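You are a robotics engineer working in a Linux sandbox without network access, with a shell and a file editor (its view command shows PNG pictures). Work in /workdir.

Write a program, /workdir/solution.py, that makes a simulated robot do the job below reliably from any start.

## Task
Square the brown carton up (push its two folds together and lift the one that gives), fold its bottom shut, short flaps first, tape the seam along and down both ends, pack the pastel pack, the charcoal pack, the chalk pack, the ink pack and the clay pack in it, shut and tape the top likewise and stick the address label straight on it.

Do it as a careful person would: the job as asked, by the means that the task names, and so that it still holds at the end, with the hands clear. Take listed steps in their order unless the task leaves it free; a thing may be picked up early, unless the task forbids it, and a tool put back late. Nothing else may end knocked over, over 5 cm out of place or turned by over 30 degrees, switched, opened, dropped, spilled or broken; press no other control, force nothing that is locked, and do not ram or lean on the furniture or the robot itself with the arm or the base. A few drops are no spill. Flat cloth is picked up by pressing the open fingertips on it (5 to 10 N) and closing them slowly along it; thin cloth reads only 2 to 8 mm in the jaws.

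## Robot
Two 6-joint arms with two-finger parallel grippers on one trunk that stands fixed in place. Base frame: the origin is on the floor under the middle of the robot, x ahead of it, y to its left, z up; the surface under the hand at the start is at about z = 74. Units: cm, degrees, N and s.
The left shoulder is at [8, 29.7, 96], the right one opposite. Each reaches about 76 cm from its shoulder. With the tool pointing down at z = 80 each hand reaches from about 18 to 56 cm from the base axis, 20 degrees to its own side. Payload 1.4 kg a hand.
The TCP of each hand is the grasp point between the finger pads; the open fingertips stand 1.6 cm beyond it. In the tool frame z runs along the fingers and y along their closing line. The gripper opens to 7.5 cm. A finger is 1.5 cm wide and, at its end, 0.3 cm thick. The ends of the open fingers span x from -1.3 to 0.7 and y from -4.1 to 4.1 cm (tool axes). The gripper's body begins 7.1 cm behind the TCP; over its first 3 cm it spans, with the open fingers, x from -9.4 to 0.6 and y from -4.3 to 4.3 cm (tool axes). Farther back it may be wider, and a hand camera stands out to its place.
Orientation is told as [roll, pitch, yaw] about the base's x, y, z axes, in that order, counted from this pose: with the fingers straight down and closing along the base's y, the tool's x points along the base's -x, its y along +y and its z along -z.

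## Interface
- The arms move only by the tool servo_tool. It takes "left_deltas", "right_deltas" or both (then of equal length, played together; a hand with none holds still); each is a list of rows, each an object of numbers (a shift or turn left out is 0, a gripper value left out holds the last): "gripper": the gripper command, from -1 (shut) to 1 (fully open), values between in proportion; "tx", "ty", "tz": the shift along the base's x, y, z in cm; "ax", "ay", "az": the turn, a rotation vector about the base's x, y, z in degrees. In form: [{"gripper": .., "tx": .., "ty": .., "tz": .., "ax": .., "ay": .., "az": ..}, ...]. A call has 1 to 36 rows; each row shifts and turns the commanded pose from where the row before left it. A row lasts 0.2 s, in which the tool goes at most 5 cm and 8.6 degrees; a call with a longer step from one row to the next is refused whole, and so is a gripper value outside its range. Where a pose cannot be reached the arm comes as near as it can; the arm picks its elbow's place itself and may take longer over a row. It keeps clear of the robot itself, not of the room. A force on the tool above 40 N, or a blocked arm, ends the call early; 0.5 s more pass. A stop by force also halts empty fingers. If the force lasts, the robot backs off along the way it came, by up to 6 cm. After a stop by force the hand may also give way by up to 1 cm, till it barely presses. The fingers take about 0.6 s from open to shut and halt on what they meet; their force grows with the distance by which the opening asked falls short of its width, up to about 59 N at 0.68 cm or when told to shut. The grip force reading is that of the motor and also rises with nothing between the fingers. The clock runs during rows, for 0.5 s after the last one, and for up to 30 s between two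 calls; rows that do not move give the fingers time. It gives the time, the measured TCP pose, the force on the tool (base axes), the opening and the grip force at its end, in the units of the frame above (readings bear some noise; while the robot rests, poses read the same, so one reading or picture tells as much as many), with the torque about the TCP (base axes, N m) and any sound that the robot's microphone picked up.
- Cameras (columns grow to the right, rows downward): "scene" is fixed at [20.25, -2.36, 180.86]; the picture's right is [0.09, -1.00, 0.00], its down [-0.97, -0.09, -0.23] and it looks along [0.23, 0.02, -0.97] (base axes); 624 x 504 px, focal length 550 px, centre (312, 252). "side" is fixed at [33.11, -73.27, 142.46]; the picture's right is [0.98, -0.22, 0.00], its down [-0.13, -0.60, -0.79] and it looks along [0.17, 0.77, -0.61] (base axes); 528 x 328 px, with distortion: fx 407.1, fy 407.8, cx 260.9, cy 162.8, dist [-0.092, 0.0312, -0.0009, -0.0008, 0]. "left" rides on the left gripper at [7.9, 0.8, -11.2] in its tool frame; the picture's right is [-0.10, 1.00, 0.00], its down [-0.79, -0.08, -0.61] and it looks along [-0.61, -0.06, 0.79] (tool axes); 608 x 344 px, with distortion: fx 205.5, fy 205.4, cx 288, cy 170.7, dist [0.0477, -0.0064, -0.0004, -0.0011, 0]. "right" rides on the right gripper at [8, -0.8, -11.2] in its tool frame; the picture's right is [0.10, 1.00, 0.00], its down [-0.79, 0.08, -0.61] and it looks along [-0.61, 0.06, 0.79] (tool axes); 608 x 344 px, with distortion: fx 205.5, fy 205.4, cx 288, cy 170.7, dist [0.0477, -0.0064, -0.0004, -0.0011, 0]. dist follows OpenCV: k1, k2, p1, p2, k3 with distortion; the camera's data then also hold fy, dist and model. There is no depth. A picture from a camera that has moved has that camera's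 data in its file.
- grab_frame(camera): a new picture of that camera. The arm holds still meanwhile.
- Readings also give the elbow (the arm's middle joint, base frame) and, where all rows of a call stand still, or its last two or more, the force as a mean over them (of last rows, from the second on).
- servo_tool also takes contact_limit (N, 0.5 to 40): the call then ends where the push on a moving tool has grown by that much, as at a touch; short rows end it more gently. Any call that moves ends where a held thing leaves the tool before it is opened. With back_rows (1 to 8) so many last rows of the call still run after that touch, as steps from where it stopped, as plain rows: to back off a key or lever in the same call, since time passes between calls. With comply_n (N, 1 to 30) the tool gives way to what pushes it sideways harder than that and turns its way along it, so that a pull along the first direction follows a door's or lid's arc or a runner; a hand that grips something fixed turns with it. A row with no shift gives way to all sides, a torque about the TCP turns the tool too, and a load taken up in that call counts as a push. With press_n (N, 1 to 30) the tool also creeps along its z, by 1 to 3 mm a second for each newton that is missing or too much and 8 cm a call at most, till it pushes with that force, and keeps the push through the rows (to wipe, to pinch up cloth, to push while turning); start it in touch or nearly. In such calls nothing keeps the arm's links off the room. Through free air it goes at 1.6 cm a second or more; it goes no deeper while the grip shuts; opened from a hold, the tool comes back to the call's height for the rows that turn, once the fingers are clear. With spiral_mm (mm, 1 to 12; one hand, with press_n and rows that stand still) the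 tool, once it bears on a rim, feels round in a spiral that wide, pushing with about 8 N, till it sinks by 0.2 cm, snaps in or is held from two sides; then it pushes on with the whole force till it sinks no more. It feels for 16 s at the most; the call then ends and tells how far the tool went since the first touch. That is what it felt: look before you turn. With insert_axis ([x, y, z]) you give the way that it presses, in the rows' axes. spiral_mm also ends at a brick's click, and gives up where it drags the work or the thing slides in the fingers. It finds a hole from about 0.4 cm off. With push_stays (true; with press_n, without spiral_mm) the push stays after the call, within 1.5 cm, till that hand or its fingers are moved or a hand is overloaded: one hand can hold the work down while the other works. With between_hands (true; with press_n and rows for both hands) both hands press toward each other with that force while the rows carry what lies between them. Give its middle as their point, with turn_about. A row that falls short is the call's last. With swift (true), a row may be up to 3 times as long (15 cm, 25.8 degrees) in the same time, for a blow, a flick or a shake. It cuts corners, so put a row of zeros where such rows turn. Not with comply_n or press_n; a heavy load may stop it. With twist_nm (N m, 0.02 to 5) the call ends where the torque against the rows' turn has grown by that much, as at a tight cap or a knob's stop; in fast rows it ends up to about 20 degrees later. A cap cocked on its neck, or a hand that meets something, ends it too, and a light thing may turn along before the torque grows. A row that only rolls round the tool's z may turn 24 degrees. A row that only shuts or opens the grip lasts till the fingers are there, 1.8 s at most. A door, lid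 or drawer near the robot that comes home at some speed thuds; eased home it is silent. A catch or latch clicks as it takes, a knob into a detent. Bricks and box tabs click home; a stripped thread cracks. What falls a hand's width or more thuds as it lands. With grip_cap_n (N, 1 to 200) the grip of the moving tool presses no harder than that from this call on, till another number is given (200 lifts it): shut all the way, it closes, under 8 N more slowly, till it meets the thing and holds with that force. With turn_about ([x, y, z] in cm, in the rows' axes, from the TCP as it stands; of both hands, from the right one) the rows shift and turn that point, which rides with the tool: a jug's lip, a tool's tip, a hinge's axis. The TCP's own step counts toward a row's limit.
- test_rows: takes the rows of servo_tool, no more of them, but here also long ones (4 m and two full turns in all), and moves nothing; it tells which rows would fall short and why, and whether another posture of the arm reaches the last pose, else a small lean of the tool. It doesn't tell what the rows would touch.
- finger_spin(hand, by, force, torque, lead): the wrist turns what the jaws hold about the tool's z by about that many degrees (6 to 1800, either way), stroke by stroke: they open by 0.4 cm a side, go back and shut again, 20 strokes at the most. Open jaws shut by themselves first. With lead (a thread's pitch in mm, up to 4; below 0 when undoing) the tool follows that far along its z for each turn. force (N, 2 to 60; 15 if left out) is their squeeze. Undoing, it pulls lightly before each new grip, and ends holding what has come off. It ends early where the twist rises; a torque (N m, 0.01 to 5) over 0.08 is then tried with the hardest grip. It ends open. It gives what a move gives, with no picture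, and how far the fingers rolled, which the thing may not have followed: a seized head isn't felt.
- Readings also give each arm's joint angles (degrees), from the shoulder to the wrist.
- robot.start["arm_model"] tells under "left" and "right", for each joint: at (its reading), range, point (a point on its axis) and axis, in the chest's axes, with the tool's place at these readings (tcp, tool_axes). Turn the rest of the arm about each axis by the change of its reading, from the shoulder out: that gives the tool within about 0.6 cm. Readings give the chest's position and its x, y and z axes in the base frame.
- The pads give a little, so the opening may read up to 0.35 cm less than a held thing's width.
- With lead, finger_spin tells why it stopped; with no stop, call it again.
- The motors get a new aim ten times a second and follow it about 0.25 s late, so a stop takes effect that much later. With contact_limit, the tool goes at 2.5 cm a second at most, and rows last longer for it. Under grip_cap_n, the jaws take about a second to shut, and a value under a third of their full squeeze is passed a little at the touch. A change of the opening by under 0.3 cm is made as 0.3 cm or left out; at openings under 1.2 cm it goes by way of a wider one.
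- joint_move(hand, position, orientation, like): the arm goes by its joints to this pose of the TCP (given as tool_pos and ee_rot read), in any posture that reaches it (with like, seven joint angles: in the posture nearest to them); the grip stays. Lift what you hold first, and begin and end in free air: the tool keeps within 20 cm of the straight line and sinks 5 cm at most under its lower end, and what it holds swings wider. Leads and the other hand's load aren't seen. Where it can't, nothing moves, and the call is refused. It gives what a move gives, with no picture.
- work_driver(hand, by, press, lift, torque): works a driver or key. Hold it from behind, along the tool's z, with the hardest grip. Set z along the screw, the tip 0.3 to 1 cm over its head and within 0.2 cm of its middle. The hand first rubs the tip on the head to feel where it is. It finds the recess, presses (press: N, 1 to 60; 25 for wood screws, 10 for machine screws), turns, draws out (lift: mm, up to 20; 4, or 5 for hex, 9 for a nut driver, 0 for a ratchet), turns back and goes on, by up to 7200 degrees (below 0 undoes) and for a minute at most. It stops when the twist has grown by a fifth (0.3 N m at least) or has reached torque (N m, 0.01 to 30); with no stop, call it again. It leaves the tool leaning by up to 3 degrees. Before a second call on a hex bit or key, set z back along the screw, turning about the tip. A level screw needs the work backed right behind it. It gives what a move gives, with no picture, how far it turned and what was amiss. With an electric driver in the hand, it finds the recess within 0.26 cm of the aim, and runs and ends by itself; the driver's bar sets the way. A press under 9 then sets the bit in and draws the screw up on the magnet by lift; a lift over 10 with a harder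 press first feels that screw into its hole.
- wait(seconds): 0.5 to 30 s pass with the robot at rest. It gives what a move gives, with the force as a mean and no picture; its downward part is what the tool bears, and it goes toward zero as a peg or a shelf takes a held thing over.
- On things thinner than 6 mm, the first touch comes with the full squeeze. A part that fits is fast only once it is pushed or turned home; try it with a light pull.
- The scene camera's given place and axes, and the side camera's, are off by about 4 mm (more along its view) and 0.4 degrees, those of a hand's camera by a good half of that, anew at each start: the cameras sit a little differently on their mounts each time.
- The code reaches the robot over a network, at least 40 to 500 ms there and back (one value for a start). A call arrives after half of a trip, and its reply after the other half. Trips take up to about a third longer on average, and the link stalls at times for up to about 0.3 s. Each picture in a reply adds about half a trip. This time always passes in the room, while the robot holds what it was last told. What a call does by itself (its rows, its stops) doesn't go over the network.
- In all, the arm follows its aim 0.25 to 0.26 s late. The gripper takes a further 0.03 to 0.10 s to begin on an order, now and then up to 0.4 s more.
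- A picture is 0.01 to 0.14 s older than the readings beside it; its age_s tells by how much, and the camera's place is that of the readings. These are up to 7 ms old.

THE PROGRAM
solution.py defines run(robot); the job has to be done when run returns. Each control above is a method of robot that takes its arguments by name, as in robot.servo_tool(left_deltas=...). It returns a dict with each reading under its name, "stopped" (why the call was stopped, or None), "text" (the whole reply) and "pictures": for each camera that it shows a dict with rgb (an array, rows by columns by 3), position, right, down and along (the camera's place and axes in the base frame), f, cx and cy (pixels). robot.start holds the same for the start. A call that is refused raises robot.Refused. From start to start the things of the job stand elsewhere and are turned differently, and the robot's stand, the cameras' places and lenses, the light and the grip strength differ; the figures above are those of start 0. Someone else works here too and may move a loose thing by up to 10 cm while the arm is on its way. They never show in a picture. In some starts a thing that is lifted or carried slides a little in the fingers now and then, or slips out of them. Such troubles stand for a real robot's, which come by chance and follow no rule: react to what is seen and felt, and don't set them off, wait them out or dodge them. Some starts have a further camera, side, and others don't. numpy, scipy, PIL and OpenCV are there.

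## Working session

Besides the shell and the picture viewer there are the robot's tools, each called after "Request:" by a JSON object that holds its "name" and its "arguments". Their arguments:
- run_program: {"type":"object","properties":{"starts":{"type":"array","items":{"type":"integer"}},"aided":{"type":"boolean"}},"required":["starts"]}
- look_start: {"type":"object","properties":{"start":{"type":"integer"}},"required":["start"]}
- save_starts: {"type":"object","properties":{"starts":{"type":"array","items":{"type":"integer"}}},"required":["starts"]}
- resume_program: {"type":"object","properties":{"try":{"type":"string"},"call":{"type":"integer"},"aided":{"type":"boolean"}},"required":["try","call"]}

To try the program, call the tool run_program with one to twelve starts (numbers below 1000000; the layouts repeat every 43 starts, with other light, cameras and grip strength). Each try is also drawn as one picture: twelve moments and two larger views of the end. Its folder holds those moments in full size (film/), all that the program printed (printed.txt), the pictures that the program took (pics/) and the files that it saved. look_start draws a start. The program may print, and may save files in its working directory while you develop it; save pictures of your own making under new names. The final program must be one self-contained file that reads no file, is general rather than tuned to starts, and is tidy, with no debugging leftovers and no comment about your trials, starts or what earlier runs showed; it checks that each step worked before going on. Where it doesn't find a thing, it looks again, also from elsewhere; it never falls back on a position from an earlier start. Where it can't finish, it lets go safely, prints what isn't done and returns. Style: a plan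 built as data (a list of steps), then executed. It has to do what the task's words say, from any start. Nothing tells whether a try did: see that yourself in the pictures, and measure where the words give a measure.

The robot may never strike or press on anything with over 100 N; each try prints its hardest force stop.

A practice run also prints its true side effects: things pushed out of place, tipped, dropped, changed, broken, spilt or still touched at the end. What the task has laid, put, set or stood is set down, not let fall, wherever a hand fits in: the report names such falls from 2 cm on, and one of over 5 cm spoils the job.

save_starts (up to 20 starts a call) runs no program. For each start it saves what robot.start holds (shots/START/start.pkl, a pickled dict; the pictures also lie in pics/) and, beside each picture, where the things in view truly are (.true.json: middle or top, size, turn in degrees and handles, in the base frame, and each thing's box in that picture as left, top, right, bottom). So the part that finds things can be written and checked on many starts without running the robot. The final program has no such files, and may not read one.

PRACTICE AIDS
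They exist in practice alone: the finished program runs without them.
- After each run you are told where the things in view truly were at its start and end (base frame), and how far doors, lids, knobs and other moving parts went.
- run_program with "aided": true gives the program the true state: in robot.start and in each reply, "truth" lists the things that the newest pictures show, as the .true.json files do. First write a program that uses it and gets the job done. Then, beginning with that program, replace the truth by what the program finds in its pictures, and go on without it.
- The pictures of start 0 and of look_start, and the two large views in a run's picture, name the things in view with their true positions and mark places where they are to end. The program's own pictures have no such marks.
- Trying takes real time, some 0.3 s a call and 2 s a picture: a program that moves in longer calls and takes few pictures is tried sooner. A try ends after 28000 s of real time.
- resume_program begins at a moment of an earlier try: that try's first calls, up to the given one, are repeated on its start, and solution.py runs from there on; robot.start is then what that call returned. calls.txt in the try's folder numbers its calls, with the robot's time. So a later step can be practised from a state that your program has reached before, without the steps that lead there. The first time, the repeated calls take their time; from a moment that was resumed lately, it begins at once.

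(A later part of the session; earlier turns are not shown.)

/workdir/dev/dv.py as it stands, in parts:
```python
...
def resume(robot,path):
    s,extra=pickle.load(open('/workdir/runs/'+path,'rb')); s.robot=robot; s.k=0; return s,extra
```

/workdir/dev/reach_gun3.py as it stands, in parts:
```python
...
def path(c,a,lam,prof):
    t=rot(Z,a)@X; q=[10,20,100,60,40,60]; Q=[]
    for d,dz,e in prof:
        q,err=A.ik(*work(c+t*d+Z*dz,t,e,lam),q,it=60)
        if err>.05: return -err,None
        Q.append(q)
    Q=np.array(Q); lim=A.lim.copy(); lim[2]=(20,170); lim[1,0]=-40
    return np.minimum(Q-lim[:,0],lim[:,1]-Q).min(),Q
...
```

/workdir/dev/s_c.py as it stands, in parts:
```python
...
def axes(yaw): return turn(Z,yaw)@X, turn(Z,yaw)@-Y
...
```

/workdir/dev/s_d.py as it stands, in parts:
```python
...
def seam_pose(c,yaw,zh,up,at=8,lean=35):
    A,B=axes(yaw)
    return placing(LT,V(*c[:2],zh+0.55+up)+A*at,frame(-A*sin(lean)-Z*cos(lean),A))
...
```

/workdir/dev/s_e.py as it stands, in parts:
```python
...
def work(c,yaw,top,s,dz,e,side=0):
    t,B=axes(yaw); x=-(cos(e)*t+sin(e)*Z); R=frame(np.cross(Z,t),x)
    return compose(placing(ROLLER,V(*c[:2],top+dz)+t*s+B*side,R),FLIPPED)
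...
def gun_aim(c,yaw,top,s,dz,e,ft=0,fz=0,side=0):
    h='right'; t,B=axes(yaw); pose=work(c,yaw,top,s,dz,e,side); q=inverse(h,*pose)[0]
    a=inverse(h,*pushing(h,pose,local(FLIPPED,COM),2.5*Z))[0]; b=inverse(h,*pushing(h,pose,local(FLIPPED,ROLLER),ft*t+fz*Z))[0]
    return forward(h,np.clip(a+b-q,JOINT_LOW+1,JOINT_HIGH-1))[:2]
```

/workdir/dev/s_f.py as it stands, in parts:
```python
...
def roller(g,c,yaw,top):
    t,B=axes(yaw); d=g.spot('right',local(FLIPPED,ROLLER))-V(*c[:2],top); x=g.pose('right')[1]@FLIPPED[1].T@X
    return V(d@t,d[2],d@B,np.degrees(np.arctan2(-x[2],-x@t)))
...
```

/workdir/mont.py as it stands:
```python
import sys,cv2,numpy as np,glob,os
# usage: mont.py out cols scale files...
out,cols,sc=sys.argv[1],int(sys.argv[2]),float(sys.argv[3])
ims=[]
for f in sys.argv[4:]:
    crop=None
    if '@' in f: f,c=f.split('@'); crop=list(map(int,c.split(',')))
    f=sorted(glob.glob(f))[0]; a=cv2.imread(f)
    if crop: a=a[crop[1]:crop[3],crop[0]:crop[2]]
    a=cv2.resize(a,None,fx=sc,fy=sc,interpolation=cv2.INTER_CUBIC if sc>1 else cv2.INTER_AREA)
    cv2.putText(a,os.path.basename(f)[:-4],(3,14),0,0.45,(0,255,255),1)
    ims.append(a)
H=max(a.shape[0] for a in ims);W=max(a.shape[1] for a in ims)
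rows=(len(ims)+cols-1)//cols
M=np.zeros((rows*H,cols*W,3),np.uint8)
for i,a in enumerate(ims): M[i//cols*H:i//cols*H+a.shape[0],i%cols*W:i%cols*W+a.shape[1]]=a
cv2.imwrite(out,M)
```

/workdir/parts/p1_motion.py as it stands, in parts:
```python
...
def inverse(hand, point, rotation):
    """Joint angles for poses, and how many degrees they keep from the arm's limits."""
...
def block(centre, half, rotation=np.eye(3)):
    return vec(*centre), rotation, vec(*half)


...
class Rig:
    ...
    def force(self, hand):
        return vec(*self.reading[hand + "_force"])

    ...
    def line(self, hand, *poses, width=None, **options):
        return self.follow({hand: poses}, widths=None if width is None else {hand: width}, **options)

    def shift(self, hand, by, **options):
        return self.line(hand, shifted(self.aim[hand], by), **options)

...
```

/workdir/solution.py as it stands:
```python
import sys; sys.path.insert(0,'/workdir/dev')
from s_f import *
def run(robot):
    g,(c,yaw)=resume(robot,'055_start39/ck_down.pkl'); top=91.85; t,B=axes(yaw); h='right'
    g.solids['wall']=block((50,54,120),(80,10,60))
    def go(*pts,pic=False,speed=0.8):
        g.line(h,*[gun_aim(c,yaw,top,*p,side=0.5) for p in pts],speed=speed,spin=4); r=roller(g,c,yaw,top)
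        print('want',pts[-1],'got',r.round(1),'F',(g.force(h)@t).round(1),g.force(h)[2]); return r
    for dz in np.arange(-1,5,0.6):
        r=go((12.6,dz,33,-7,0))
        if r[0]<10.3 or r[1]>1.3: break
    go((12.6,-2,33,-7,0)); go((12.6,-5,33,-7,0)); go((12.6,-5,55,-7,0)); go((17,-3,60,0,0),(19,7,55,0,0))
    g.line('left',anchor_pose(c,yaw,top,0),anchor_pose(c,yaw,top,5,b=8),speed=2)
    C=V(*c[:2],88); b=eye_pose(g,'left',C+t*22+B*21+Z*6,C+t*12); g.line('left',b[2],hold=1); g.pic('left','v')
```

```bash
cd /workdir; for r in 054 055 056 057 058; do echo == $r; cat runs/${r}_start39/printed.txt | tail -40; ls runs/${r}_start39; done
```

```text
== 054
   route left [220] clearance [ 0.3  1.9  6.   9.8  9.4  8.5  7.7  6.8  5.6  2.3 -0.7]
[223]  l t313.3 p[42.7  3.7 93.1] e[ 1.1 -3.3  8.1] r[-14.  -4.  -1.] m41 F[-0.1  1.  18.4] w0.0
anchored c [40.8 -0.4 86.6] yaw 146.0 axis [[0.0, 0.0, 1.0]] shear 87.6 bb90 fb90 lb96 rb92 F [-0.  1. 18.] [ 1. -1. -0.]
CHECKPOINT anch call 224 t 313.3
want (11, 1.2, 46, -1, -2) got [11.3 -0.9 -0.8 47.6] F -1.5 -4.9  c [40.8 -0.4 86.6] yaw 146.0 axis [[0.0, 0.0, 1.0]] shear 87.6 bb90 fb90 lb96 rb92 F [-1.  2. 19.] [ 0. -2. -5.]
want (12, 0.6, 44, -2, -1) got [11.1 -1.  -1.3 43.7] F -0.9 -5.7  c [40.8 -0.4 86.6] yaw 146.0 axis [[0.0, 0.0, 1.0]] shear 87.6 bb90 fb90 lb96 rb92 F [-0.  2. 20.] [-0. -2. -6.]
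want (12.6, -1, 42, -4, 0) got [10.8 -0.6 -0.9 40.3] F 2.1 -3.1  c [40.8 -0.4 86.6] yaw 146.0 axis [[0.0, 0.0, 1.0]] shear 87.6 bb90 fb90 lb96 rb92 F [ 0.  0. 18.] [-2.  1. -3.]
want (12.6, -3, 42, -5, 0) got [10.8 -2.2 -0.8 40.1] F 2.3 -2.0  c [40.8 -0.4 86.6] yaw 146.0 axis [[0.0, 0.0, 1.0]] shear 87.6 bb90 fb90 lb96 rb92 F [-1.  2. 19.] [-2.  2. -2.]
want (12.6, -5.5, 42, -5, 0) got [10.8 -4.6 -0.6 39.7] F 2.5 -2.2  c [40.8 -0.4 86.6] yaw 146.0 axis [[0.0, 0.0, 1.0]] shear 87.6 bb90 fb90 lb96 rb92 F [-1.  1. 18.] [-2.  2. -2.]
CHECKPOINT down call 238 t 320.9
   SOUND [239] heard: snap
want (12.6, -5.5, 48, -5, 0) got [10.6 -5.4 -0.4 43.9] F 5.0 -4.0  c [40.8 -0.4 86.6] yaw 146.0 axis [[0.0, 0.0, 1.0]] shear 87.6 bb90 fb90 lb96 rb92 F [-1.  2. 19.] [-2.  5. -4.]
want (12.6, -5.5, 54, -5, 0) got [10.8 -5.4 -0.4 49.8] F 6.4 -2.8  c [40.8 -0.4 86.6] yaw 146.0 axis [[0.0, 0.0, 1.0]] shear 87.6 bb90 fb90 lb96 rb92 F [-1.  2. 18.] [-4.  5. -3.]
want (12.6, -5.5, 60, -5, 0) got [11.  -5.3  0.1 56.4] F 6.6 -3.2  c [40.8 -0.4 86.6] yaw 146.0 axis [[0.0, 0.0, 1.0]] shear 87.6 bb90 fb90 lb96 rb92 F [-1.  1. 18.] [-4.  5. -3.]
want (12.6, -5.5, 66, -5, 0) got [11.2 -5.   0.8 62.8] F 5.9 -2.1  c [40.8 -0.4 86.6] yaw 146.0 axis [[0.0, 0.0, 1.0]] shear 87.6 bb90 fb90 lb96 rb92 F [-1.  2. 19.] [-4.  4. -2.]
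want (12.6, -5.5, 72, -5, 0) got [11.5 -4.6  1.4 69.3] F 5.9 -2.1  c [40.8 -0.4 86.6] yaw 146.0 axis [[0.0, 0.0, 1.0]] shear 87.6 bb90 fb90 lb96 rb92 F [-1.  1. 18.] [-4.  4. -2.]
want (12.6, -5.5, 78, -5, 0) got [11.7 -4.2  2.  75.5] F 6.0 -0.2  c [40.8 -0.4 86.6] yaw 146.0 axis [[0.0, 0.0, 1.0]] shear 87.6 bb90 fb90 lb96 rb92 F [-1.  1. 18.] [-4.  4. -0.]
want (14, -5.5, 70, 0, 0) got [14.4 -5.5  0.  70.8] F -0.9 -3.1  c [40.8 -0.5 86.6] yaw 146.0 axis [[0.0, 0.0, 1.0]] shear 87.6 bb90 fb90 lb96 rb92 F [-1.  2. 19.] [-0. -2. -3.]
want (17, -3, 60, 0, 0) got [17.8 -4.  -0.1 62. ] F -2.0 -5.9  c [40.8 -0.5 86.6] yaw 146.0 axis [[0.0, 0.0, 1.0]] shear 87.6 bb90 fb90 lb96 rb92 F [-0.  1. 19.] [ 0. -3. -6.]
want (19, 7, 55, 0, 0) got [19.8  6.2  0.4 57.2] F -2.6 -7.4  c [40.8 -0.5 86.6] yaw 146.0 axis [[0.0, 0.0, 1.0]] shear 87.6 bb90 fb90 lb96 rb92 F [-1.  1. 19.] [ 0. -4. -7.]
calls.txt
ck_anch.pkl
ck_down.pkl
film
film.png
p01_t_left.pkl
p01_t_left.png
p02_t_left.pkl
p02_t_left.png
p03_t_left.pkl
p03_t_left.png
p04_t_left.pkl
p04_t_left.png
p05_t_left.pkl
p05_t_left.png
p06_t_left.pkl
p06_t_left.png
p07_v_left.pkl
p07_v_left.png
pics
printed.txt
solution.py
== 055
want (9, 1.2, 36, 0, -3) got [11.1 -1.5  0.4 40.8] F 0.6 -2.5 cl -0.8  c [40.8 -0.4 86.6] yaw 146.0 axis [[0.0, 0.0, 1.0]] shear 87.6 bb90 fb90 lb96 rb92 F [ 0.  1. 19.] [-0.  0. -2.]
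want (11, 1.2, 34, -1, -3) got [11.2 -1.7 -0.4 36.3] F -3.3 -5.5 cl 0.1  c [40.8 -0.4 86.6] yaw 146.0 axis [[0.0, 0.0, 1.0]] shear 87.6 bb90 fb90 lb96 rb92 F [ 0.  1. 18.] [ 1. -5. -6.]
want (12, 0.6, 33, -3, -2) got [11.1 -1.4 -0.9 33. ] F -2.1 -5.4 cl 0.6  c [40.8 -0.4 86.6] yaw 146.0 axis [[0.0, 0.0, 1.0]] shear 87.6 bb90 fb90 lb96 rb92 F [-1.  1. 19.] [ 0. -3. -5.]
want (12.6, -1, 33, -7, 0) got [10.7 -1.1 -0.9 31.4] F 2.4 -4.1 cl 0.6  c [40.8 -0.4 86.6] yaw 146.0 axis [[0.0, 0.0, 1.0]] shear 87.6 bb90 fb90 lb96 rb92 F [-1. -0. 18.] [-2.  1. -4.]
want (12.6, -3, 33, -8, 0) got [10.7 -2.1 -0.6 31. ] F 5.3 -2.4 cl 0.5  c [40.8 -0.4 86.6] yaw 146.0 axis [[0.0, 0.0, 1.0]] shear 87.6 bb90 fb90 lb96 rb92 F [-1.  2. 18.] [-4.  4. -2.]
want (12.6, -5, 33, -8, 0) got [10.7 -4.1 -0.5 31.1] F 5.4 -2.1 cl 0.9  c [40.8 -0.4 86.6] yaw 146.0 axis [[0.0, 0.0, 1.0]] shear 87.6 bb90 fb90 lb96 rb92 F [-0.  1. 18.] [-4.  3. -2.]
CHECKPOINT down call 236 t 322.5
want (12.6, -5, 38, -8, 0) got [10.6 -4.7 -0.8 33.6] F 7.0 -4.4 cl 0.9  c [40.8 -0.4 86.6] yaw 146.0 axis [[0.0, 0.0, 1.0]] shear 87.6 bb90 fb90 lb96 rb92 F [-1.  1. 18.] [-4.  6. -4.]
want (12.6, -5, 43, -8, 0) got [10.5 -4.7 -0.8 38.6] F 7.8 -3.7 cl 0.5  c [40.8 -0.5 86.6] yaw 146.0 axis [[0.0, 0.0, 1.0]] shear 87.6 bb90 fb90 lb96 rb92 F [-1.  1. 19.] [-6.  5. -4.]
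   SOUND [241] heard: snap
want (12.6, -5, 48, -8, 0) got [10.4 -4.8 -0.6 43.4] F 7.3 -3.7 cl 0.0  c [40.8 -0.5 86.6] yaw 146.0 axis [[0.0, 0.0, 1.0]] shear 87.6 bb90 fb90 lb96 rb92 F [-2.  1. 19.] [-5.  6. -4.]
want (12.6, -5, 53, -8, 0) got [10.5 -4.9 -0.7 47.8] F 9.2 -3.3 cl 0.0  c [40.8 -0.5 86.6] yaw 146.0 axis [[0.0, 0.0, 1.0]] shear 87.6 bb90 fb90 lb96 rb92 F [-1.  2. 18.] [-7.  6. -3.]
want (12.6, -5, 58, -8, 0) got [10.7 -4.9 -0.7 53.3] F 9.3 -2.5 cl 0.0  c [40.8 -0.5 86.6] yaw 146.0 axis [[0.0, 0.0, 1.0]] shear 87.6 bb90 fb90 lb96 rb92 F [-0.  2. 18.] [-8.  4. -2.]
want (12.6, -5, 63, -8, 0) got [10.8 -5.  -0.3 58.8] F 9.4 -2.8 cl -0.1  c [40.8 -0.5 86.6] yaw 146.0 axis [[0.0, 0.0, 1.0]] shear 87.6 bb90 fb90 lb96 rb92 F [-0.  1. 18.] [-7.  7. -3.]
want (14, -5, 60, 0, 0) got [13.5 -5.8 -0.9 59.5] F -1.7 -6.0 cl 0.4  c [40.8 -0.5 86.6] yaw 146.0 axis [[0.0, 0.0, 1.0]] shear 87.6 bb90 fb90 lb96 rb92 F [-1.  0. 19.] [-0. -3. -6.]
want (17, -3, 60, 0, 0) got [17.3 -3.7  0.1 60.5] F -2.5 -5.7 cl 0.4  c [40.8 -0.5 86.6] yaw 146.0 axis [[0.0, 0.0, 1.0]] shear 87.6 bb90 fb90 lb96 rb92 F [-2.  2. 19.] [ 0. -4. -6.]
want (19, 7, 55, 0, 0) got [19.8  6.2  0.3 57. ] F -3.4 -7.1 cl 2.0  c [40.8 -0.5 86.6] yaw 146.0 axis [[0.0, 0.0, 1.0]] shear 87.6 bb90 fb90 lb96 rb92 F [-0.  2. 19.] [ 2. -4. -7.]
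calls.txt
ck_down.pkl
film
film.png
p01_v_left.pkl
p01_v_left.png
pics
printed.txt
solution.py
== 056
want (13, -4, 33, 0, 0) got [12.  -4.5 -0.5 32.2] F -2.1 -4.6
want (12.6, -1, 33, 0, 0) got [12.4 -2.9 -0.  32.5] F -0.1 -6.4
want (12.6, -1, 33, -13, 0) got [10.4 -1.7 -1.3 28.2] F 9.6 -5.9
want (12.6, -3, 33, -13, 0) got [10.4 -2.1 -1.1 28.6] F 11.3 -3.2
want (12.6, -5, 33, -13, 0) got [10.4 -3.4 -1.  28.9] F 9.9 -2.8
want (13, -4, 33, 0, 0) got [11.9 -4.3 -0.6 31.8] F -2.5 -4.8
   !! [256] stopped in row 12 (left hand): the arm was blocked; the commanded pose is now the measured one
Traceback (most recent call last):
  File "solution.py", line 16, in run
    go((12.6,-1,33,0,0)); go((12.6,-1,33,-13,0)); go((12.6,-3,33,-13,0)); go((12.6,-5,33,-13,0)); go((13,-4,33,0,0)); view()
                                                                                                                      ~~~~^^
  File "solution.py", line 11, in view
    C=V(*c[:2],88); look(g,'left',C+t*19+B*23+Z*6,C+t*12)
                    ~~~~^^^^^^^^^^^^^^^^^^^^^^^^^^^^^^^^^
  File "/workdir/dev/s_f.py", line 47, in look
    g.travel(h,b[2],width=0 if not len(g.load[h]) else None,hold=1); return g.pic(h,name)
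    ~~~~~~~~^^^^^^^^^^^^^^^^^^^^^^^^^^^^^^^^^^^^^^^^^^^^^^^^^^^^^^^
  File "/workdir/parts/p1_motion.py", line 233, in travel
    raise Failed(f"the {hand} arm was stopped on its way: {stop}")
dv.Failed: the left arm was stopped on its way: stopped in row 12 (left hand): the arm was blocked; the commanded pose is now the measured one
calls.txt
film
film.png
p01_v_left.pkl
p01_v_left.png
pics
printed.txt
solution.py
== 057
calls.txt
film
film.png
p01_v_left.pkl
p01_v_left.png
p02__side.pkl
p02__side.png
pics
printed.txt
solution.py
== 058
want (12.6, np.float64(-1.0), 33, -7, 0) got [10.7 -2.5 -0.7 30.2] F 4.2 -6.3
want (12.6, np.float64(-0.4), 33, -7, 0) got [10.7 -2.1 -0.7 29.9] F 3.4 -7.3
want (12.6, np.float64(0.19999999999999996), 33, -7, 0) got [10.7 -1.4 -0.8 29.9] F 3.7 -5.8
want (12.6, np.float64(0.7999999999999998), 33, -7, 0) got [10.7 -0.8 -0.8 29.9] F 3.9 -5.6
want (12.6, np.float64(1.4), 33, -7, 0) got [10.7 -0.2 -0.8 29.8] F 3.5 -6.2
want (12.6, np.float64(2.0), 33, -7, 0) got [10.7  0.4 -0.8 29.6] F 3.5 -5.3
want (12.6, np.float64(2.5999999999999996), 33, -7, 0) got [ 7.6  2.7 -3.1 23.4] F -1.0 -6.3
want (12.6, -2, 33, -7, 0) got [ 7.   1.7 -3.4 22.6] F 0.8 0.1
want (12.6, -5, 33, -7, 0) got [ 5.6  1.5 -4.6 17.6] F 0.6 4.3
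want (12.6, -5, 55, -7, 0) got [ 1.8  1.1 -4.2 35.6] F 0.8 3.9
   SOUND [247] heard: snap
want (19, 7, 55, 0, 0) got [19.5  6.1  0.3 56.9] F -2.8 -6.3
calls.txt
film
film.png
p01_v_left.pkl
p01_v_left.png
pics
printed.txt
solution.py
```

View /workdir/start0/pics/000_scene.png

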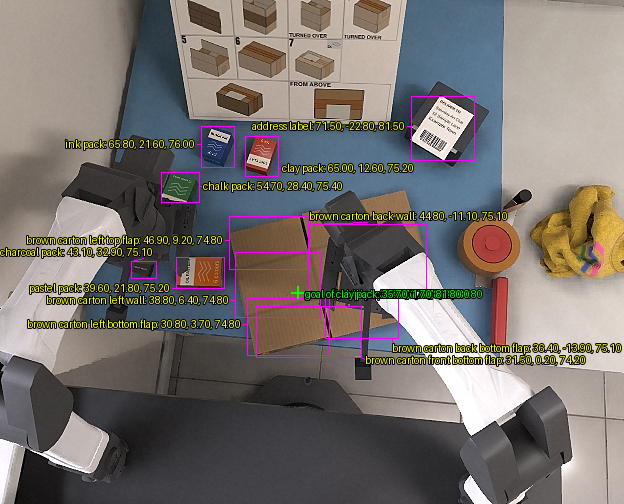

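View /workdir/runs/058_start39/film.png

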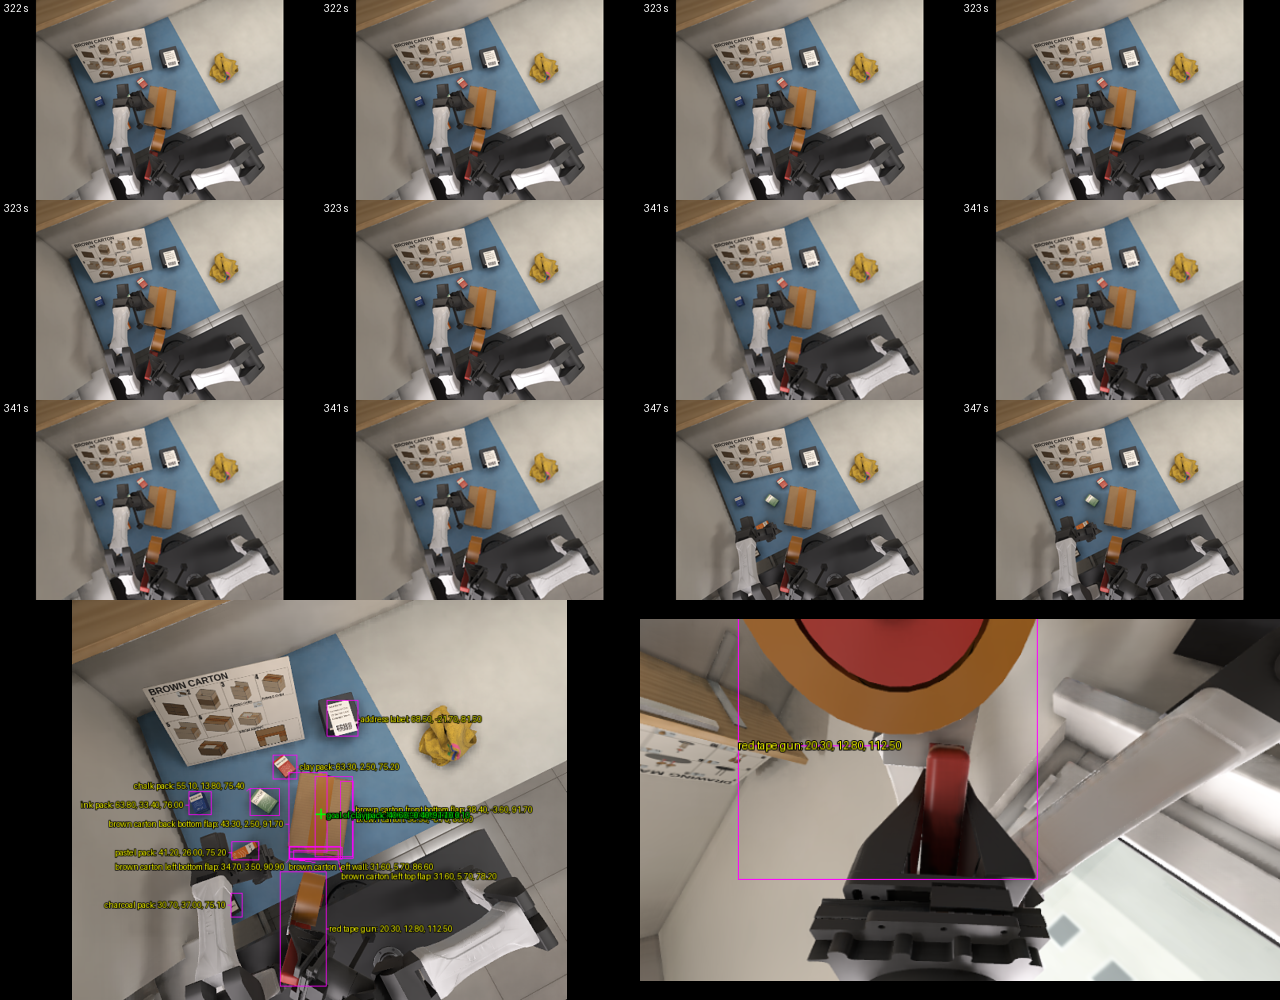

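```bash
cd /workdir; cat runs/050_start39/solution.py; cat runs/050_start39/printed.txt | tail -32; cat runs/054_start39/solution.py; cat dev/s_c.py dev/s_d.py
```

```text
import sys; sys.path.insert(0,'/workdir/dev')
from s_f import *
def run(robot):
    g,(c,yaw)=resume(robot,'049_start39/ck_steered.pkl'); top=91.85
    g.follow({h:[shifted(g.aim[h],Z*11+axes(yaw)[0]*SIDE[h])] for h in SIDE})
    hold_seam(g,c,yaw,91.3); c,yaw=g.box('held'); carton(g,c,yaw,92)
    G=(V(33.2,-34.6,76.9),turn(Z,13))
    take_gun(g,G,PLAIN)
    G=placing(ROLL,V(46,-30,76.9),turn(Z,54)); put_gun(g,G,PLAIN); G2=gun_truth(g)
    take_gun(g,G2,FLIPPED)
    g.shift('right',Z*6)
    g.travel('right',gun_aim(c,yaw,top,-17,-4.5,72),hold=2); g.show('right','ready'); print(roller(g,c,yaw,top))
    g.save('gun',(c,yaw))
    go=tape1(g,c,yaw,top)
    go((-15,-4.5,72),pic=True); go((-12.6,-4.5,72,3),(-12.6,-4.5,72,7)); go((-12.6,-4.5,72,4,2),(-12.6,-2,72,4,3.5)); go((-12.6,0,72,3,3.5)); go((-12.2,0.9,72,3,1),(-11.4,1.2,72,3,-3),pic=True)
    go((-8,1.2,72,3.5,-5)); go((-4,1.2,70,3.5,-5),pic=True); go((-4,1.2,70,0,-6))
    g.save('half',(c,yaw))
    g.line('left',seam_pose(c,yaw,91.3,0.3,at=7,lean=40),seam_pose(c,yaw,91.3,3,at=7,lean=40),speed=1.5); g.box('left off')
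    g.line('left',anchor_pose(c,yaw,top,3),width=0,hold=1); g.settle('left',anchor_pose(c,yaw,top,3)[0],0.3,1)
    g.line('left',anchor_pose(c,yaw,top,0),pushing('left',anchor_pose(c,yaw,top,0),TIP,-18*Z),speed=1.5); g.show('left'); g.box('anchored')
    go((1,1.2,64,3.5,-5)); go((6,1.2,57,3.5,-5),pic=True); go((10,1.2,50,3.5,-5))
    g.save('far',(c,yaw))
[172] shut r t237.3 p[ 34.8 -34.3  76. ] e[0.3 0.3 0.6] r[ 1. -1.  1.] m55 F[-0.6  0.1  4.9] w2.21
[173] lifted r t239.1 p[ 33.9 -34.2  77.8] e[-2.2 -0.  -1.5] r[0. 4. 1.] m55 F[-0.1 -0.7 -5.6] w2.18
[175] down r t243.6 p[ 41.7 -40.8  77. ] e[0.3 0.1 0.7] r[-0. -1. -0.] m51 F[-0.1  0.1  0.9] w2.18
gun [[40.7, -42.5, 76.9]] 52.0 0
[183] at handle r t257.6 p[ 44.  -38.7  76. ] e[ 0.7 -0.5  0.5] r[-1. -1.  1.] m18 F[ 0.9 -2.4  4.8] w5.98
[184] shut r t259.4 p[ 43.8 -38.5  76. ] e[ 0.4 -0.3  0.5] r[-0. -0.  0.] m18 F[ 0.7 -1.4  1.6] w2.19
[185] lifted r t261.5 p[ 43.  -38.2  77.6] e[-2.  -0.1 -2.8] r[-2.  6. -0.] m18 F[ 0.2  0.1 -5.5] w2.19
[187] ready r t269.4 p[ 53.   -8.3 105.8] e[-1.1 -0.7 -2.7] r[-1.  8. -1.] m62 F[ 0.3  0.7 -1.9] w2.19
[-16.02  -4.82  -1.23  74.55]
CHECKPOINT gun call 187 t 269.4
want (-15, -4.5, 72) got [-13.8  -6.9  -1.5  75.4] F -2.6 -2.8  c [40.9 -0.4 86.6] yaw 146.0 axis [[0.0, 0.0, 1.0]] shear 87.5 bb88 fb90 lb96 rb91 F [-4.  2. 23.] [ 4.  1. -3.]
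want (-12.6, -4.5, 72, 7) got [-12.6  -6.9  -1.3  74.4] F -12.0 -3.4  c [40.9 -0.4 86.6] yaw 146.0 axis [[0.0, 0.0, 1.0]] shear 87.5 bb88 fb90 lb96 rb91 F [-4.  2. 24.] [11. -6. -3.]
want (-12.6, -2, 72, 4, 3.5) got [-13.   -2.6   2.   71.9] F -3.4 -7.5  c [40.9 -0.4 86.6] yaw 146.0 axis [[0.0, 0.0, 1.0]] shear 87.5 bb88 fb90 lb96 rb91 F [-2.  2. 24.] [ 2. -3. -8.]
want (-12.6, 0, 72, 3, 3.5) got [-12.5   0.2   2.   71.7] F -1.8 -5.3  c [40.9 -0.4 86.6] yaw 146.0 axis [[0.0, 0.0, 1.0]] shear 87.5 bb88 fb90 lb96 rb91 F [-2.  3. 21.] [ 1. -2. -5.]
want (-11.4, 1.2, 72, 3, -3) got [-8.6  0.8  0.1 76.6] F -2.1 1.2  c [40.8 -0.4 86.6] yaw 146.0 axis [[0.0, 0.0, 1.0]] shear 87.5 bb90 fb90 lb96 rb91 F [-3.  2. 23.] [3. 0. 1.]
want (-8, 1.2, 72, 3.5, -5) got [-4.3  0.7 -0.5 77.4] F -1.3 4.6  c [40.8 -0.4 86.6] yaw 146.0 axis [[0.0, 0.0, 1.0]] shear 87.5 bb90 fb90 lb96 rb91 F [-3.  2. 22.] [3. 2. 5.]
want (-4, 1.2, 70, 3.5, -5) got [-0.3  0.7 -0.2 75.4] F -1.3 5.1  c [40.8 -0.4 86.6] yaw 146.0 axis [[0.0, 0.0, 1.0]] shear 87.5 bb90 fb90 lb96 rb92 F [-2.  3. 22.] [2. 1. 5.]
want (-4, 1.2, 70, 0, -6) got [-1.9  0.7 -0.5 73.5] F 0.9 4.6  c [40.8 -0.4 86.6] yaw 146.0 axis [[0.0, 0.0, 1.0]] shear 87.5 bb90 fb90 lb96 rb92 F [-2.  3. 22.] [-0.  1.  5.]
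CHECKPOINT half call 209 t 288.1
left off c [40.8 -0.4 86.6] yaw 146.0 axis [[0.0, 0.0, 1.0]] shear 87.6 bb90 fb90 lb96 rb92 F [-1.  0. -1.] [1. 1. 4.]
   !! [212] ['left hand out of reach, approached as far as the arm can: row 2 (row 2: the arm would meet the other arm; short by 1.0 cm and 7.0 degrees)']
   !! [213] ['left hand out of reach, approached as far as the arm can: row 1 (row 1: the arm would meet the other arm; short by 2.5 cm and 0.0 degrees)']
   !! [214] ['left hand out of reach, approached as far as the arm can: row 1 (row 1: the arm would meet the other arm; short by 0.8 cm and 6.0 degrees)']
[214]  l t293.7 p[35.   4.4 96.1] e[0. 0. 0.] r[0. 0. 0.] m61 F[-2.2  1.5 -1.5] w0.0
anchored c [40.8 -0.4 86.6] yaw 146.0 axis [[0.0, 0.0, 1.0]] shear 87.6 bb90 fb90 lb96 rb92 F [-2.  2. -2.] [0. 1. 4.]
   !! [216] ['right hand out of reach, approached as far as the arm can: row 1 (row 1: the arm would meet the other arm; short by 0.8 cm and 0.0 degrees)']
want (1, 1.2, 64, 3.5, -5) got [-2.2  0.7 -0.6 73.1] F 0.9 5.2  c [40.8 -0.4 86.6] yaw 146.0 axis [[0.0, 0.0, 1.0]] shear 87.6 bb90 fb90 lb96 rb92 F [-3.  1. -1.] [-0.  1.  5.]
   !! [218] ['right hand out of reach, approached as far as the arm can: row 1 (row 1: the arm would meet the other arm; short by 0.8 cm and 0.0 degrees)']
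want (6, 1.2, 57, 3.5, -5) got [-2.2  0.7 -0.6 73.1] F 0.1 4.8  c [40.8 -0.4 86.6] yaw 146.0 axis [[0.0, 0.0, 1.0]] shear 87.6 bb90 fb90 lb96 rb92 F [-2.  2. -2.] [0. 1. 5.]
   !! [222] ['right hand out of reach, approached as far as the arm can: row 1 (row 1: the arm would meet the other arm; short by 0.8 cm and 1.0 degrees)']
want (10, 1.2, 50, 3.5, -5) got [-2.2  0.7 -0.6 73.1] F 0.0 5.6  c [40.8 -0.4 86.6] yaw 146.0 axis [[0.0, 0.0, 1.0]] shear 87.6 bb90 fb90 lb96 rb92 F [-2.  2. -1.] [-0. -0.  6.]
CHECKPOINT far call 223 t 297.1
import sys; sys.path.insert(0,'/workdir/dev')
from s_f import *
def run(robot):
    g,(c,yaw)=resume(robot,'051_start39/ck_far.pkl'); top=91.85; t,B=axes(yaw); h='right'
    def go(*pts,pic=False,speed=0.8):
        g.line(h,*[gun_aim(c,yaw,top,*p,side=0.5) for p in pts],speed=speed,spin=4); r=roller(g,c,yaw,top)
        print('want',pts[-1],'got',r.round(1),'F',(g.force(h)@t).round(1),g.force(h)[2],end=' '); g.box('')
        if pic: g.pic('left','t')
    P=anchor_pose(c,yaw,top,3); g.travel('left',P,hold=1); g.settle('left',P[0],0.3,1)
    g.line('left',anchor_pose(c,yaw,top,0),pushing('left',anchor_pose(c,yaw,top,0),TIP,-18*Z),speed=1.5); g.show('left'); g.box('anchored')
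    g.save('anch',(c,yaw))
    go((11,1.2,46,-1,-2),pic=True); go((12,0.6,44,-2,-1),pic=True); go((12.6,-1,42,-4,0),pic=True); go((12.6,-3,42,-5,0)); go((12.6,-5.5,42,-5,0),pic=True)
    g.save('down',(c,yaw))
    for e in (48,54,60,66,72,78): go((12.6,-5.5,e,-5,0))
    go((14,-5.5,70,0,0),pic=True); go((17,-3,60,0,0)); go((19,7,55,0,0),pic=True)
    g.line('left',anchor_pose(c,yaw,top,0),anchor_pose(c,yaw,top,5,b=8),speed=2)
    C=V(*c[:2],88); look(g,'left',C+t*22+B*21+Z*6,C+t*12)
from dv import *
def axes(yaw): return turn(Z,yaw)@X, turn(Z,yaw)@-Y
def short_pose(h,c,yaw,zh,th,out=0,r=5.8,pitch=10):
    A,B=axes(yaw); a=A*SIDE[h]
    lean=np.interp(th,[0,35,80,100,130,160],[4,8,40,40,28,12]); w=43-lean
    dirn=lambda t: cos(t)*Z-sin(t)*a
    hinge=V(*c[:2],zh)+a*11.2
    p=hinge+7.5*dirn(th)-(7.5-r)*dirn(max(th,w)); n=dirn(max(th,w)+90)
    R=turn(A,-pitch)@frame(-a*sin(lean)-Z*cos(lean),a)
    o=V(np.interp(th,[45,80],[-0.7,0.4]),0,1.6)
    return placing(o,p-n*(0.2+out),R),o,n
def hold_short(h,c,yaw,zh,depth):
    A,B=axes(yaw); R=frame(B*sin(28)-Z*cos(28),-B)
    return placing(V(0,0,1.6),V(*c[:2],zh+3)+A*SIDE[h]*11.2+B*0.5-R[:,2]*(4.5-depth)/cos(28),R)
def hold_long(h,c,yaw,zh,depth,lean=38,at=7.0,side=-1):
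    A,B=axes(yaw); a=A*SIDE[h]
    R=frame(-a*sin(lean)-Z*cos(lean),a)
    tip=V(*c[:2],zh+7.85-4.5)+a*at+B*side*7.7-R[:,2]*(4.5-depth)/cos(lean)
    return placing(V(0,0,1.6),tip,R)
def take(g,h,pose):
    g.travel(h,pose(-2),width=5,hold=1); g.line(h,pose(4.5),speed=2,hold=1); g.settle(h,pose(4.5)[0]); g.grip(h,0)
def short(g,h,c,yaw,zh,hold=3,r=5.8):
    o='left' if h=='right' else 'right'; A,B=axes(yaw); a=A*SIDE[h]
    g.travel(h,short_pose(h,c,yaw,zh,0,3)[0],width=0,hold=1)
    rest=g.aim[o]; p0=g.pose(o)[0]; moved=np.zeros(3); F=8.; dr=0; side=0
    def aims(th,F):
        pose,spot,n=short_pose(h,c+moved+B*side,yaw,zh,th,r=r+dr)
        return pushing(h,pose,spot,F*n),pushing(o,rest,V(0,0,0),-0.7*F*n*(1,1,0))
    g.follow(dict(zip((h,o),zip(aims(0,0),aims(15,3.5),aims(30,6)))),speed=1.2,spin=5); goal=30
    for i in range(20):
        moved=(g.pose(o)[0]-p0)*(1,1,0)
        d=g.spot(h,short_pose(h,c,yaw,zh,goal)[1])-(V(*c[:2],zh)+a*11.2+moved)
        th=(np.degrees(np.arctan2(-d@a,d[2]))+40)%360-38; rm=np.hypot(d@a,d[2])
        g.box('goal %d th %d r %.1f F %.1f dr %.1f'%(goal,th,rm,F,dr))
        if th>152: break
        F=np.clip(F+0.12*(goal+8-th),3,12) if i else F; dr=np.clip(dr+0.6*(r-rm),-1.5,1.5); side=np.clip(side-0.5*d@B,-1.5,1.5)
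        goal=min(th+8,152); g.follow(dict(zip((h,o),zip(aims(goal,F)))),speed=1.2,spin=5)
    g.wait(hold); g.box('held')
    g.follow({h:[short_pose(h,c,yaw,zh,th)[0] for th in (130,100)]+[short_pose(h,c,yaw,zh,80,4)[0],short_pose(h,c,yaw,zh,30,7)[0]],o:[rest]*4},speed=2)
    return g.box('free')
def shorts(g,c,yaw,zh):
    g.solids['carton']=block((c[0],c[1],zh-4.8),(11.3,7.8,12.5),turn(Z,yaw))
    take(g,'left',lambda d:hold_short('left',c,yaw,zh,d)); g.box('held')
    short(g,'right',c,yaw,zh)
    take(g,'right',lambda d:hold_long('right',c,yaw,zh,d)); g.box('held')
    g.grip('left',5); g.line('left',hold_short('left',c,yaw,zh,-2)); g.box('changed')
    short(g,'left',c,yaw,zh)
from s_c import *
LT=V(0.4,0,1.6)
def long_pose(h,c,yaw,zh,th,out=0,r=5.9):
    A,B=axes(yaw); a=A*SIDE[h]; b=B*SIDE[h]
    dirn=lambda t: cos(t)*Z-sin(t)*b
    hinge=V(*c[:2],zh+0.35)+b*7.7+a*np.interp(th,[30,90],[0.5,4])
    w=np.interp(th,[0,90],[25,5])*SIDE[h]*(1 if h=='left' else 0.3)
    R=turn(A,-w)@frame(-a*sin(46)-Z*cos(46),a); n=dirn(th+90)
    return placing(LT,hinge+r*dirn(th)-n*(np.interp(th,[0,35],[1.3,0.4])+out),R),n,hinge,b
def longs(g,c,yaw,zh,r=5.9):
    A,B=axes(yaw)
    for h in SIDE: g.travel(h,long_pose(h,c,yaw,zh,0,2.5)[0],width=0,hold=1)
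    F={h:9. for h in SIDE}; dr={h:0 for h in SIDE}
    def aim(h,th,F):
        pose,n,_,_=long_pose(h,c,yaw,zh,th,r=r+dr[h]); return pushing(h,pose,LT,F*n)
    g.follow({h:[aim(h,0,0),aim(h,10,4),aim(h,20,7)] for h in SIDE},speed=1.2,spin=5); goal=20
    for i in range(12):
        ths={}
        for h in SIDE:
            _,n,hinge,b=long_pose(h,c,yaw,zh,goal); d=g.spot(h,LT)+0.4*n-hinge
            ths[h]=np.degrees(np.arctan2(-d@b,d[2])); rm=np.hypot(d@b,d[2]); dr[h]=np.clip(dr[h]+0.6*(r-rm),-1.5,1.5)
            if i: F[h]=np.clip(F[h]+0.12*(goal+6-ths[h]),4,13)
            print('   ',h,'th %d r %.1f F %.1f'%(ths[h],rm,F[h]),end='')
        g.box(' goal %d'%goal)
        if min(ths.values())>83 or goal>=90: break
        goal=min(np.mean(list(ths.values()))+8,90); g.follow({h:[aim(h,goal,F[h])] for h in SIDE},speed=1.2,spin=5)
    g.follow({h:[aim(h,90,11)] for h in SIDE},speed=1.2); g.wait(5); g.box('held')
    for h in SIDE: g.show(h)
    g.follow({h:[aim(h,70,0),aim(h,45,0),shifted(aim(h,40,0),Z*3+A*SIDE[h]*5)] for h in SIDE},speed=1.5,hold=2); return g.box('free')
def seam_pose(c,yaw,zh,up,at=8,lean=35):
    A,B=axes(yaw)
    return placing(LT,V(*c[:2],zh+0.55+up)+A*at,frame(-A*sin(lean)-Z*cos(lean),A))
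def hold_seam(g,c,yaw,zh,F=18):
    h='left'; g.travel(h,seam_pose(c,yaw,zh,7),width=7.5,hold=1); g.line(h,seam_pose(c,yaw,zh,4.5),hold=1); g.settle(h,seam_pose(c,yaw,zh,4.5)[0]); g.box('over')
    for up,f,w in ((3,6,7.5),(2,10,6),(1,13,4.5),(0,F,4)):
        g.line(h,pushing(h,seam_pose(c,yaw,zh,up),LT,-Z*f),width=w,speed=1,hold=1); g.box(up); g.show(h)
```

```bash
cd /workdir; cat > /tmp/t1.py <<'E'
import sys; sys.path.insert(0,'/workdir/dev')
from s_f import *
c=V(40.8,-0.4); yaw=146; top=91.85
for s in (-4,0,4,8):
    print(s,[ (e,int(inverse('right',*work(c,yaw,top,s,1.2,e))[1])) for e in range(40,141,10)])
print([ (e,int(inverse('right',*work(c,yaw,top,12.6,-4,e))[1]),work(c,yaw,top,12.6,-4,e)[0].round()) for e in range(-30,41,10)])
E
python3 /tmp/t1.py
```

```text
-4 [(40, 54), (50, 61), (60, 68), (70, 72), (80, 67), (90, 59), (100, 49), (110, 41), (120, 34), (130, 27), (140, 21)]
0 [(40, 55), (50, 62), (60, 67), (70, 72), (80, 68), (90, 64), (100, 53), (110, 44), (120, 36), (130, 29), (140, 23)]
4 [(40, 49), (50, 58), (60, 68), (70, 72), (80, 69), (90, 67), (100, 58), (110, 48), (120, 40), (130, 32), (140, 26)]
8 [(40, 43), (50, 52), (60, 63), (70, 71), (80, 69), (90, 68), (100, 63), (110, 53), (120, 44), (130, 36), (140, 29)]
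[(-30, -25, array([16., 17., 82.])), (-20, -16, array([15., 18., 85.])), (-10, -2, array([15., 18., 88.])), (0, 16, array([15., 18., 91.])), (10, 21, array([16., 17., 95.])), (20, 25, array([17., 16., 97.])), (30, 30, array([ 19.,  15., 100.])), (40, 37, array([ 21.,  14., 102.]))]
```

```bash
cd /workdir; cat > solution.py <<'E'
import sys; sys.path.insert(0,'/workdir/dev')
from s_f import *
def run(robot):
    g,(c,yaw)=resume(robot,'050_start39/ck_half.pkl'); top=91.85; t,B=axes(yaw); h='right'
    g.solids['wall']=block((50,54,120),(80,10,60))
    def go(*pts,pic=False,speed=0.8):
        g.line(h,*[gun_aim(c,yaw,top,*p,side=0.5) for p in pts],speed=speed,spin=4); r=roller(g,c,yaw,top)
        print('want',pts[-1],'got',r.round(1),'F',(g.force(h)@t).round(1),g.force(h)[2]); return r
    g.line('left',seam_pose(c,yaw,91.3,0.3,at=7,lean=40),seam_pose(c,yaw,91.3,3,at=7,lean=40),speed=1.5); g.shift('left',V(-3,14,3))
    for s,e in ((-3,80),(-2,90),(-0.5,97),(1,104),(2.5,111),(4,118),(5.5,125),(7,125)):
        go((s,1.2,e,0,-5)); g.pic('scene','t')
    go((7,5,100,0,0),(7,13,90,0,0)); g.pic('scene','t')
    g.shift(h,V(-3,-25,0)); g.pic('scene','t')
E
```

```text
(no output)
```

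Request:
{"name": "resume_program", "arguments": {"try": "050_start39", "call": 209, "aided": true}}

```text
start 39: the program ran to its end; ended at 313 s after 22 calls; force stops 0; side effects: parcel gun is still touched; picture: runs/059_start39/film.png
truly, at the start (base frame, cm): brown carton middle [33.1, 3.2, 74.2], turned -80.0 degrees; pastel pack middle [41.2, 26.0, 75.2], turned -178.0 degrees; brown carton inside top [28.7, 2.5, 81.8], turned -80.0 degrees; charcoal pack middle [30.7, 37.0, 75.1], turned 94.0 degrees; chalk pack middle [55.1, 13.8, 75.4], turned -60.0 degrees; ink pack middle [63.8, 33.4, 76.0], turned -92.0 degrees; clay pack middle [63.3, 2.5, 75.2], turned -75.0 degrees; address label middle [68.5, -21.7, 81.5], turned -100.0 degrees; brown carton front bottom flap middle [24.3, 1.8, 74.2], turned to 0.0 degrees (shut 90.0, open 0.0); brown carton left bottom flap middle [24.1, 5.3, 74.8], turned to 0.0 degrees (shut 90.0, open 0.0); brown carton back bottom flap middle [26.8, -13.0, 75.1], turned to 0.0 degrees (shut 90.0, open 0.0); brown carton left wall middle [32.5, 6.7, 74.8], turned to 2.0 degrees (shut 90.0, open 0.0); brown carton back wall middle [35.6, -11.5, 75.1], turned to 178.0 degrees (shut 90.0, open 0.0); brown carton right bottom flap middle [27.8, -16.4, 74.4], turned to -0.0 degrees (shut 90.0, open 0.0); brown carton right wall middle [36.2, -15.0, 74.4], turned to 2.0 degrees (shut 90.0, open 0.0); brown carton front top flap middle [41.8, 4.7, 74.2], turned to 0.0 degrees (shut 90.0, open 0.0)
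truly, at the end (base frame, cm): brown carton middle [36.2, -6.6, 86.6], turned -34.0 degrees; pastel pack middle [41.2, 26.0, 75.2], turned -178.0 degrees; brown carton inside top [40.6, -0.3, 91.1], turned -34.0 degrees; charcoal pack middle [30.7, 37.0, 75.1], turned 94.0 degrees; chalk pack middle [55.1, 13.8, 75.4], turned -60.0 degrees; ink pack middle [63.8, 33.4, 76.0], turned -92.0 degrees; clay pack middle [63.3, 2.5, 75.2], turned -75.0 degrees; address label middle [68.5, -21.7, 81.5], turned -100.0 degrees; red tape gun middle [35.5, -24.7, 119.2], turned -165.0 degrees; brown carton left bottom flap middle [34.7, 3.6, 90.9], turned to 95.7 degrees (shut 90.0, open 0.0); brown carton left wall middle [31.6, 5.9, 86.6], turned to 87.6 degrees (shut 90.0, open 0.0); brown carton back bottom flap middle [43.3, 2.6, 91.7], turned to 90.4 degrees (shut 90.0, open 0.0); brown carton back wall middle [45.4, 5.7, 86.6], turned to 92.4 degrees (shut 90.0, open 0.0); brown carton front bottom flap middle [38.4, -3.5, 91.7], turned to 90.4 degrees (shut 90.0, open 0.0); brown carton left top flap middle [31.6, 5.9, 78.2], turned to -0.0 degrees (shut 90.0, open 0.0); brown carton right bottom flap middle [47.0, -4.5, 91.2], turned to 91.6 degrees (shut 90.0, open 0.0)
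truly, parts that move: brown carton front bottom flap turns from 90 (shut) to 0 (open) degrees: 0 at the start, 0 to 90.5 on the way, 90.4 at the end; brown carton left bottom flap turns from 90 (shut) to 0 (open) degrees: 0 at the start, 0 to 95.7 on the way, 95.7 at the end; brown carton back bottom flap turns from 90 (shut) to 0 (open) degrees: 0 at the start, 0 to 90.4 on the way, 90.4 at the end; brown carton left wall turns from 90 (shut) to 0 (open) degrees: 2 at the start, 2 to 87.6 on the way, 87.6 at the end; brown carton back wall turns from 90 (shut) to 0 (open) degrees: 178 at the start, 92.4 to 178 on the way, 92.4 at the end; brown carton right bottom flap turns from 90 (shut) to 0 (open) degrees: -0 at the start, -0 to 91.6 on the way, 91.6 at the end; brown carton right wall turns from 90 (shut) to 0 (open) degrees: 2 at the start, 2 to 87.6 on the way, 87.6 at the end; brown carton front top flap turns from 90 (shut) to 0 (open) degrees: 0 at the start, 0 to 1 on the way, 1 at the end
   SOUND [212] heard: rip
want (-3, 1.2, 80, 0, -5) got [-3.2  0.8 -0.3 79. ] F 1.6 0.1
want (-2, 1.2, 90, 0, -5) got [-3.1  0.9  0.1 87.7] F 1.1 0.1
   SOUND [216] heard: rip
want (-0.5, 1.2, 97, 0, -5) got [-1.4  0.9  0.3 94.9] F 2.5 -0.2
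   SOUND [218] heard: rip
want (1, 1.2, 104, 0, -5) got [ -0.1   1.    0.4 101.5] F 0.6 1.6
   SOUND [220] heard: rip
want (2.5, 1.2, 111, 0, -5) got [  1.5   1.1   0.3 108.8] F 0.9 1.3
want (4, 1.2, 118, 0, -5) got [  2.8   1.2   0.4 115.1] F -0.6 2.9
want (5.5, 1.2, 125, 0, -5) got [  4.5   1.1   0.5 122.2] F -0.1 2.4
   SOUND [226] heard: rip
want (7, 1.2, 125, 0, -5) got [  6.    1.1   0.6 125. ] F -3.4 3.8
   SOUND [228] heard: rip, snap
want (7, 13, 90, 0, 0) got [ 7.5 12.6 -0.1 91.4] F 0.4 -7.7
```

```bash
cd /workdir; ls runs/059_start39; python3 mont.py v/a.png 5 1.6 $(for i in 01 02 03 04 05 06 07 08 09 10; do echo runs/059_start39/p${i}_t_scene.png@230,170,390,370; done); grep -n "rip" runs/05*/printed.txt runs/04[78]*/printed.txt | head -20; head -c 1500 runs/059_start39/calls.txt
```

```text
calls.txt
film
film.png
p01_t_scene.pkl
p01_t_scene.png
p02_t_scene.pkl
p02_t_scene.png
p03_t_scene.pkl
p03_t_scene.png
p04_t_scene.pkl
p04_t_scene.png
p05_t_scene.pkl
p05_t_scene.png
p06_t_scene.pkl
p06_t_scene.png
p07_t_scene.pkl
p07_t_scene.png
p08_t_scene.pkl
p08_t_scene.png
p09_t_scene.pkl
p09_t_scene.png
p10_t_scene.pkl
p10_t_scene.png
pics
printed.txt
solution.py
runs/059_start39/printed.txt:1:   SOUND [212] heard: rip
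runs/059_start39/printed.txt:4:   SOUND [216] heard: rip
runs/059_start39/printed.txt:6:   SOUND [218] heard: rip
runs/059_start39/printed.txt:8:   SOUND [220] heard: rip
runs/059_start39/printed.txt:12:   SOUND [226] heard: rip
runs/059_start39/printed.txt:14:   SOUND [228] heard: rip, snap
1 0.1 s grab_frame
2 3.0 s servo_tool
3 5.5 s servo_tool
4 6.3 s servo_tool
5 7.3 s servo_tool
6 8.3 s servo_tool
7 9.4 s servo_tool
8 10.4 s servo_tool
9 11.4 s servo_tool
10 12.4 s servo_tool
11 13.5 s servo_tool
12 15.1 s servo_tool
13 16.7 s servo_tool
14 20.2 s servo_tool
15 21.2 s servo_tool
16 22.2 s servo_tool
17 23.3 s servo_tool
18 24.3 s servo_tool
19 25.3 s servo_tool
20 26.6 s servo_tool
21 27.8 s servo_tool
22 29.3 s servo_tool
23 30.4 s servo_tool
24 31.8 s servo_tool
25 34.0 s servo_tool
26 35.6 s servo_tool
27 37.3 s servo_tool
28 38.7 s servo_tool
29 40.5 s servo_tool
30 40.6 s grab_frame
31 61.3 s wait
32 61.5 s grab_frame
33 63.1 s servo_tool
34 63.3 s grab_frame
35 65.0 s servo_tool
36 65.1 s grab_frame
37 66.6 s servo_tool
38 66.7 s grab_frame
39 68.6 s servo_tool
40 68.7 s grab_frame
41 71.0 s servo_tool
42 75.9 s servo_tool
43 78.3 s servo_tool
44 78.5 s grab_frame
45 80.4 s servo_tool
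46 80.5 s grab_frame
47 82.0 s servo_tool
48 82.1 s grab_frame
49 84.5 s servo_tool
50 84.6 s grab_frame
51 86.5 s servo_tool
52 86.6 s grab_frame
53 88.3 s servo_tool
54 88.4 s grab_frame
55 90.9 s servo_tool
56 91.0 s grab_frame
57 93.1 s servo_tool
58 93.3 s grab_frame
59 94.8 s servo_tool
60 94.9 s grab_frame
61 97.4 s servo_tool
62 99.1 s servo_tool
63 99.2 s grab_frame
64 99.3 s grab_frame
65 101.5 s servo_tool
66 103.2 s servo_tool
67 104.2 s servo_tool
68 105.8 s servo_tool
69 105.9 s grab_frame
70 109.8 s servo_tool
71 112.2 s servo_tool
72 112.3 s grab_frame
73
```

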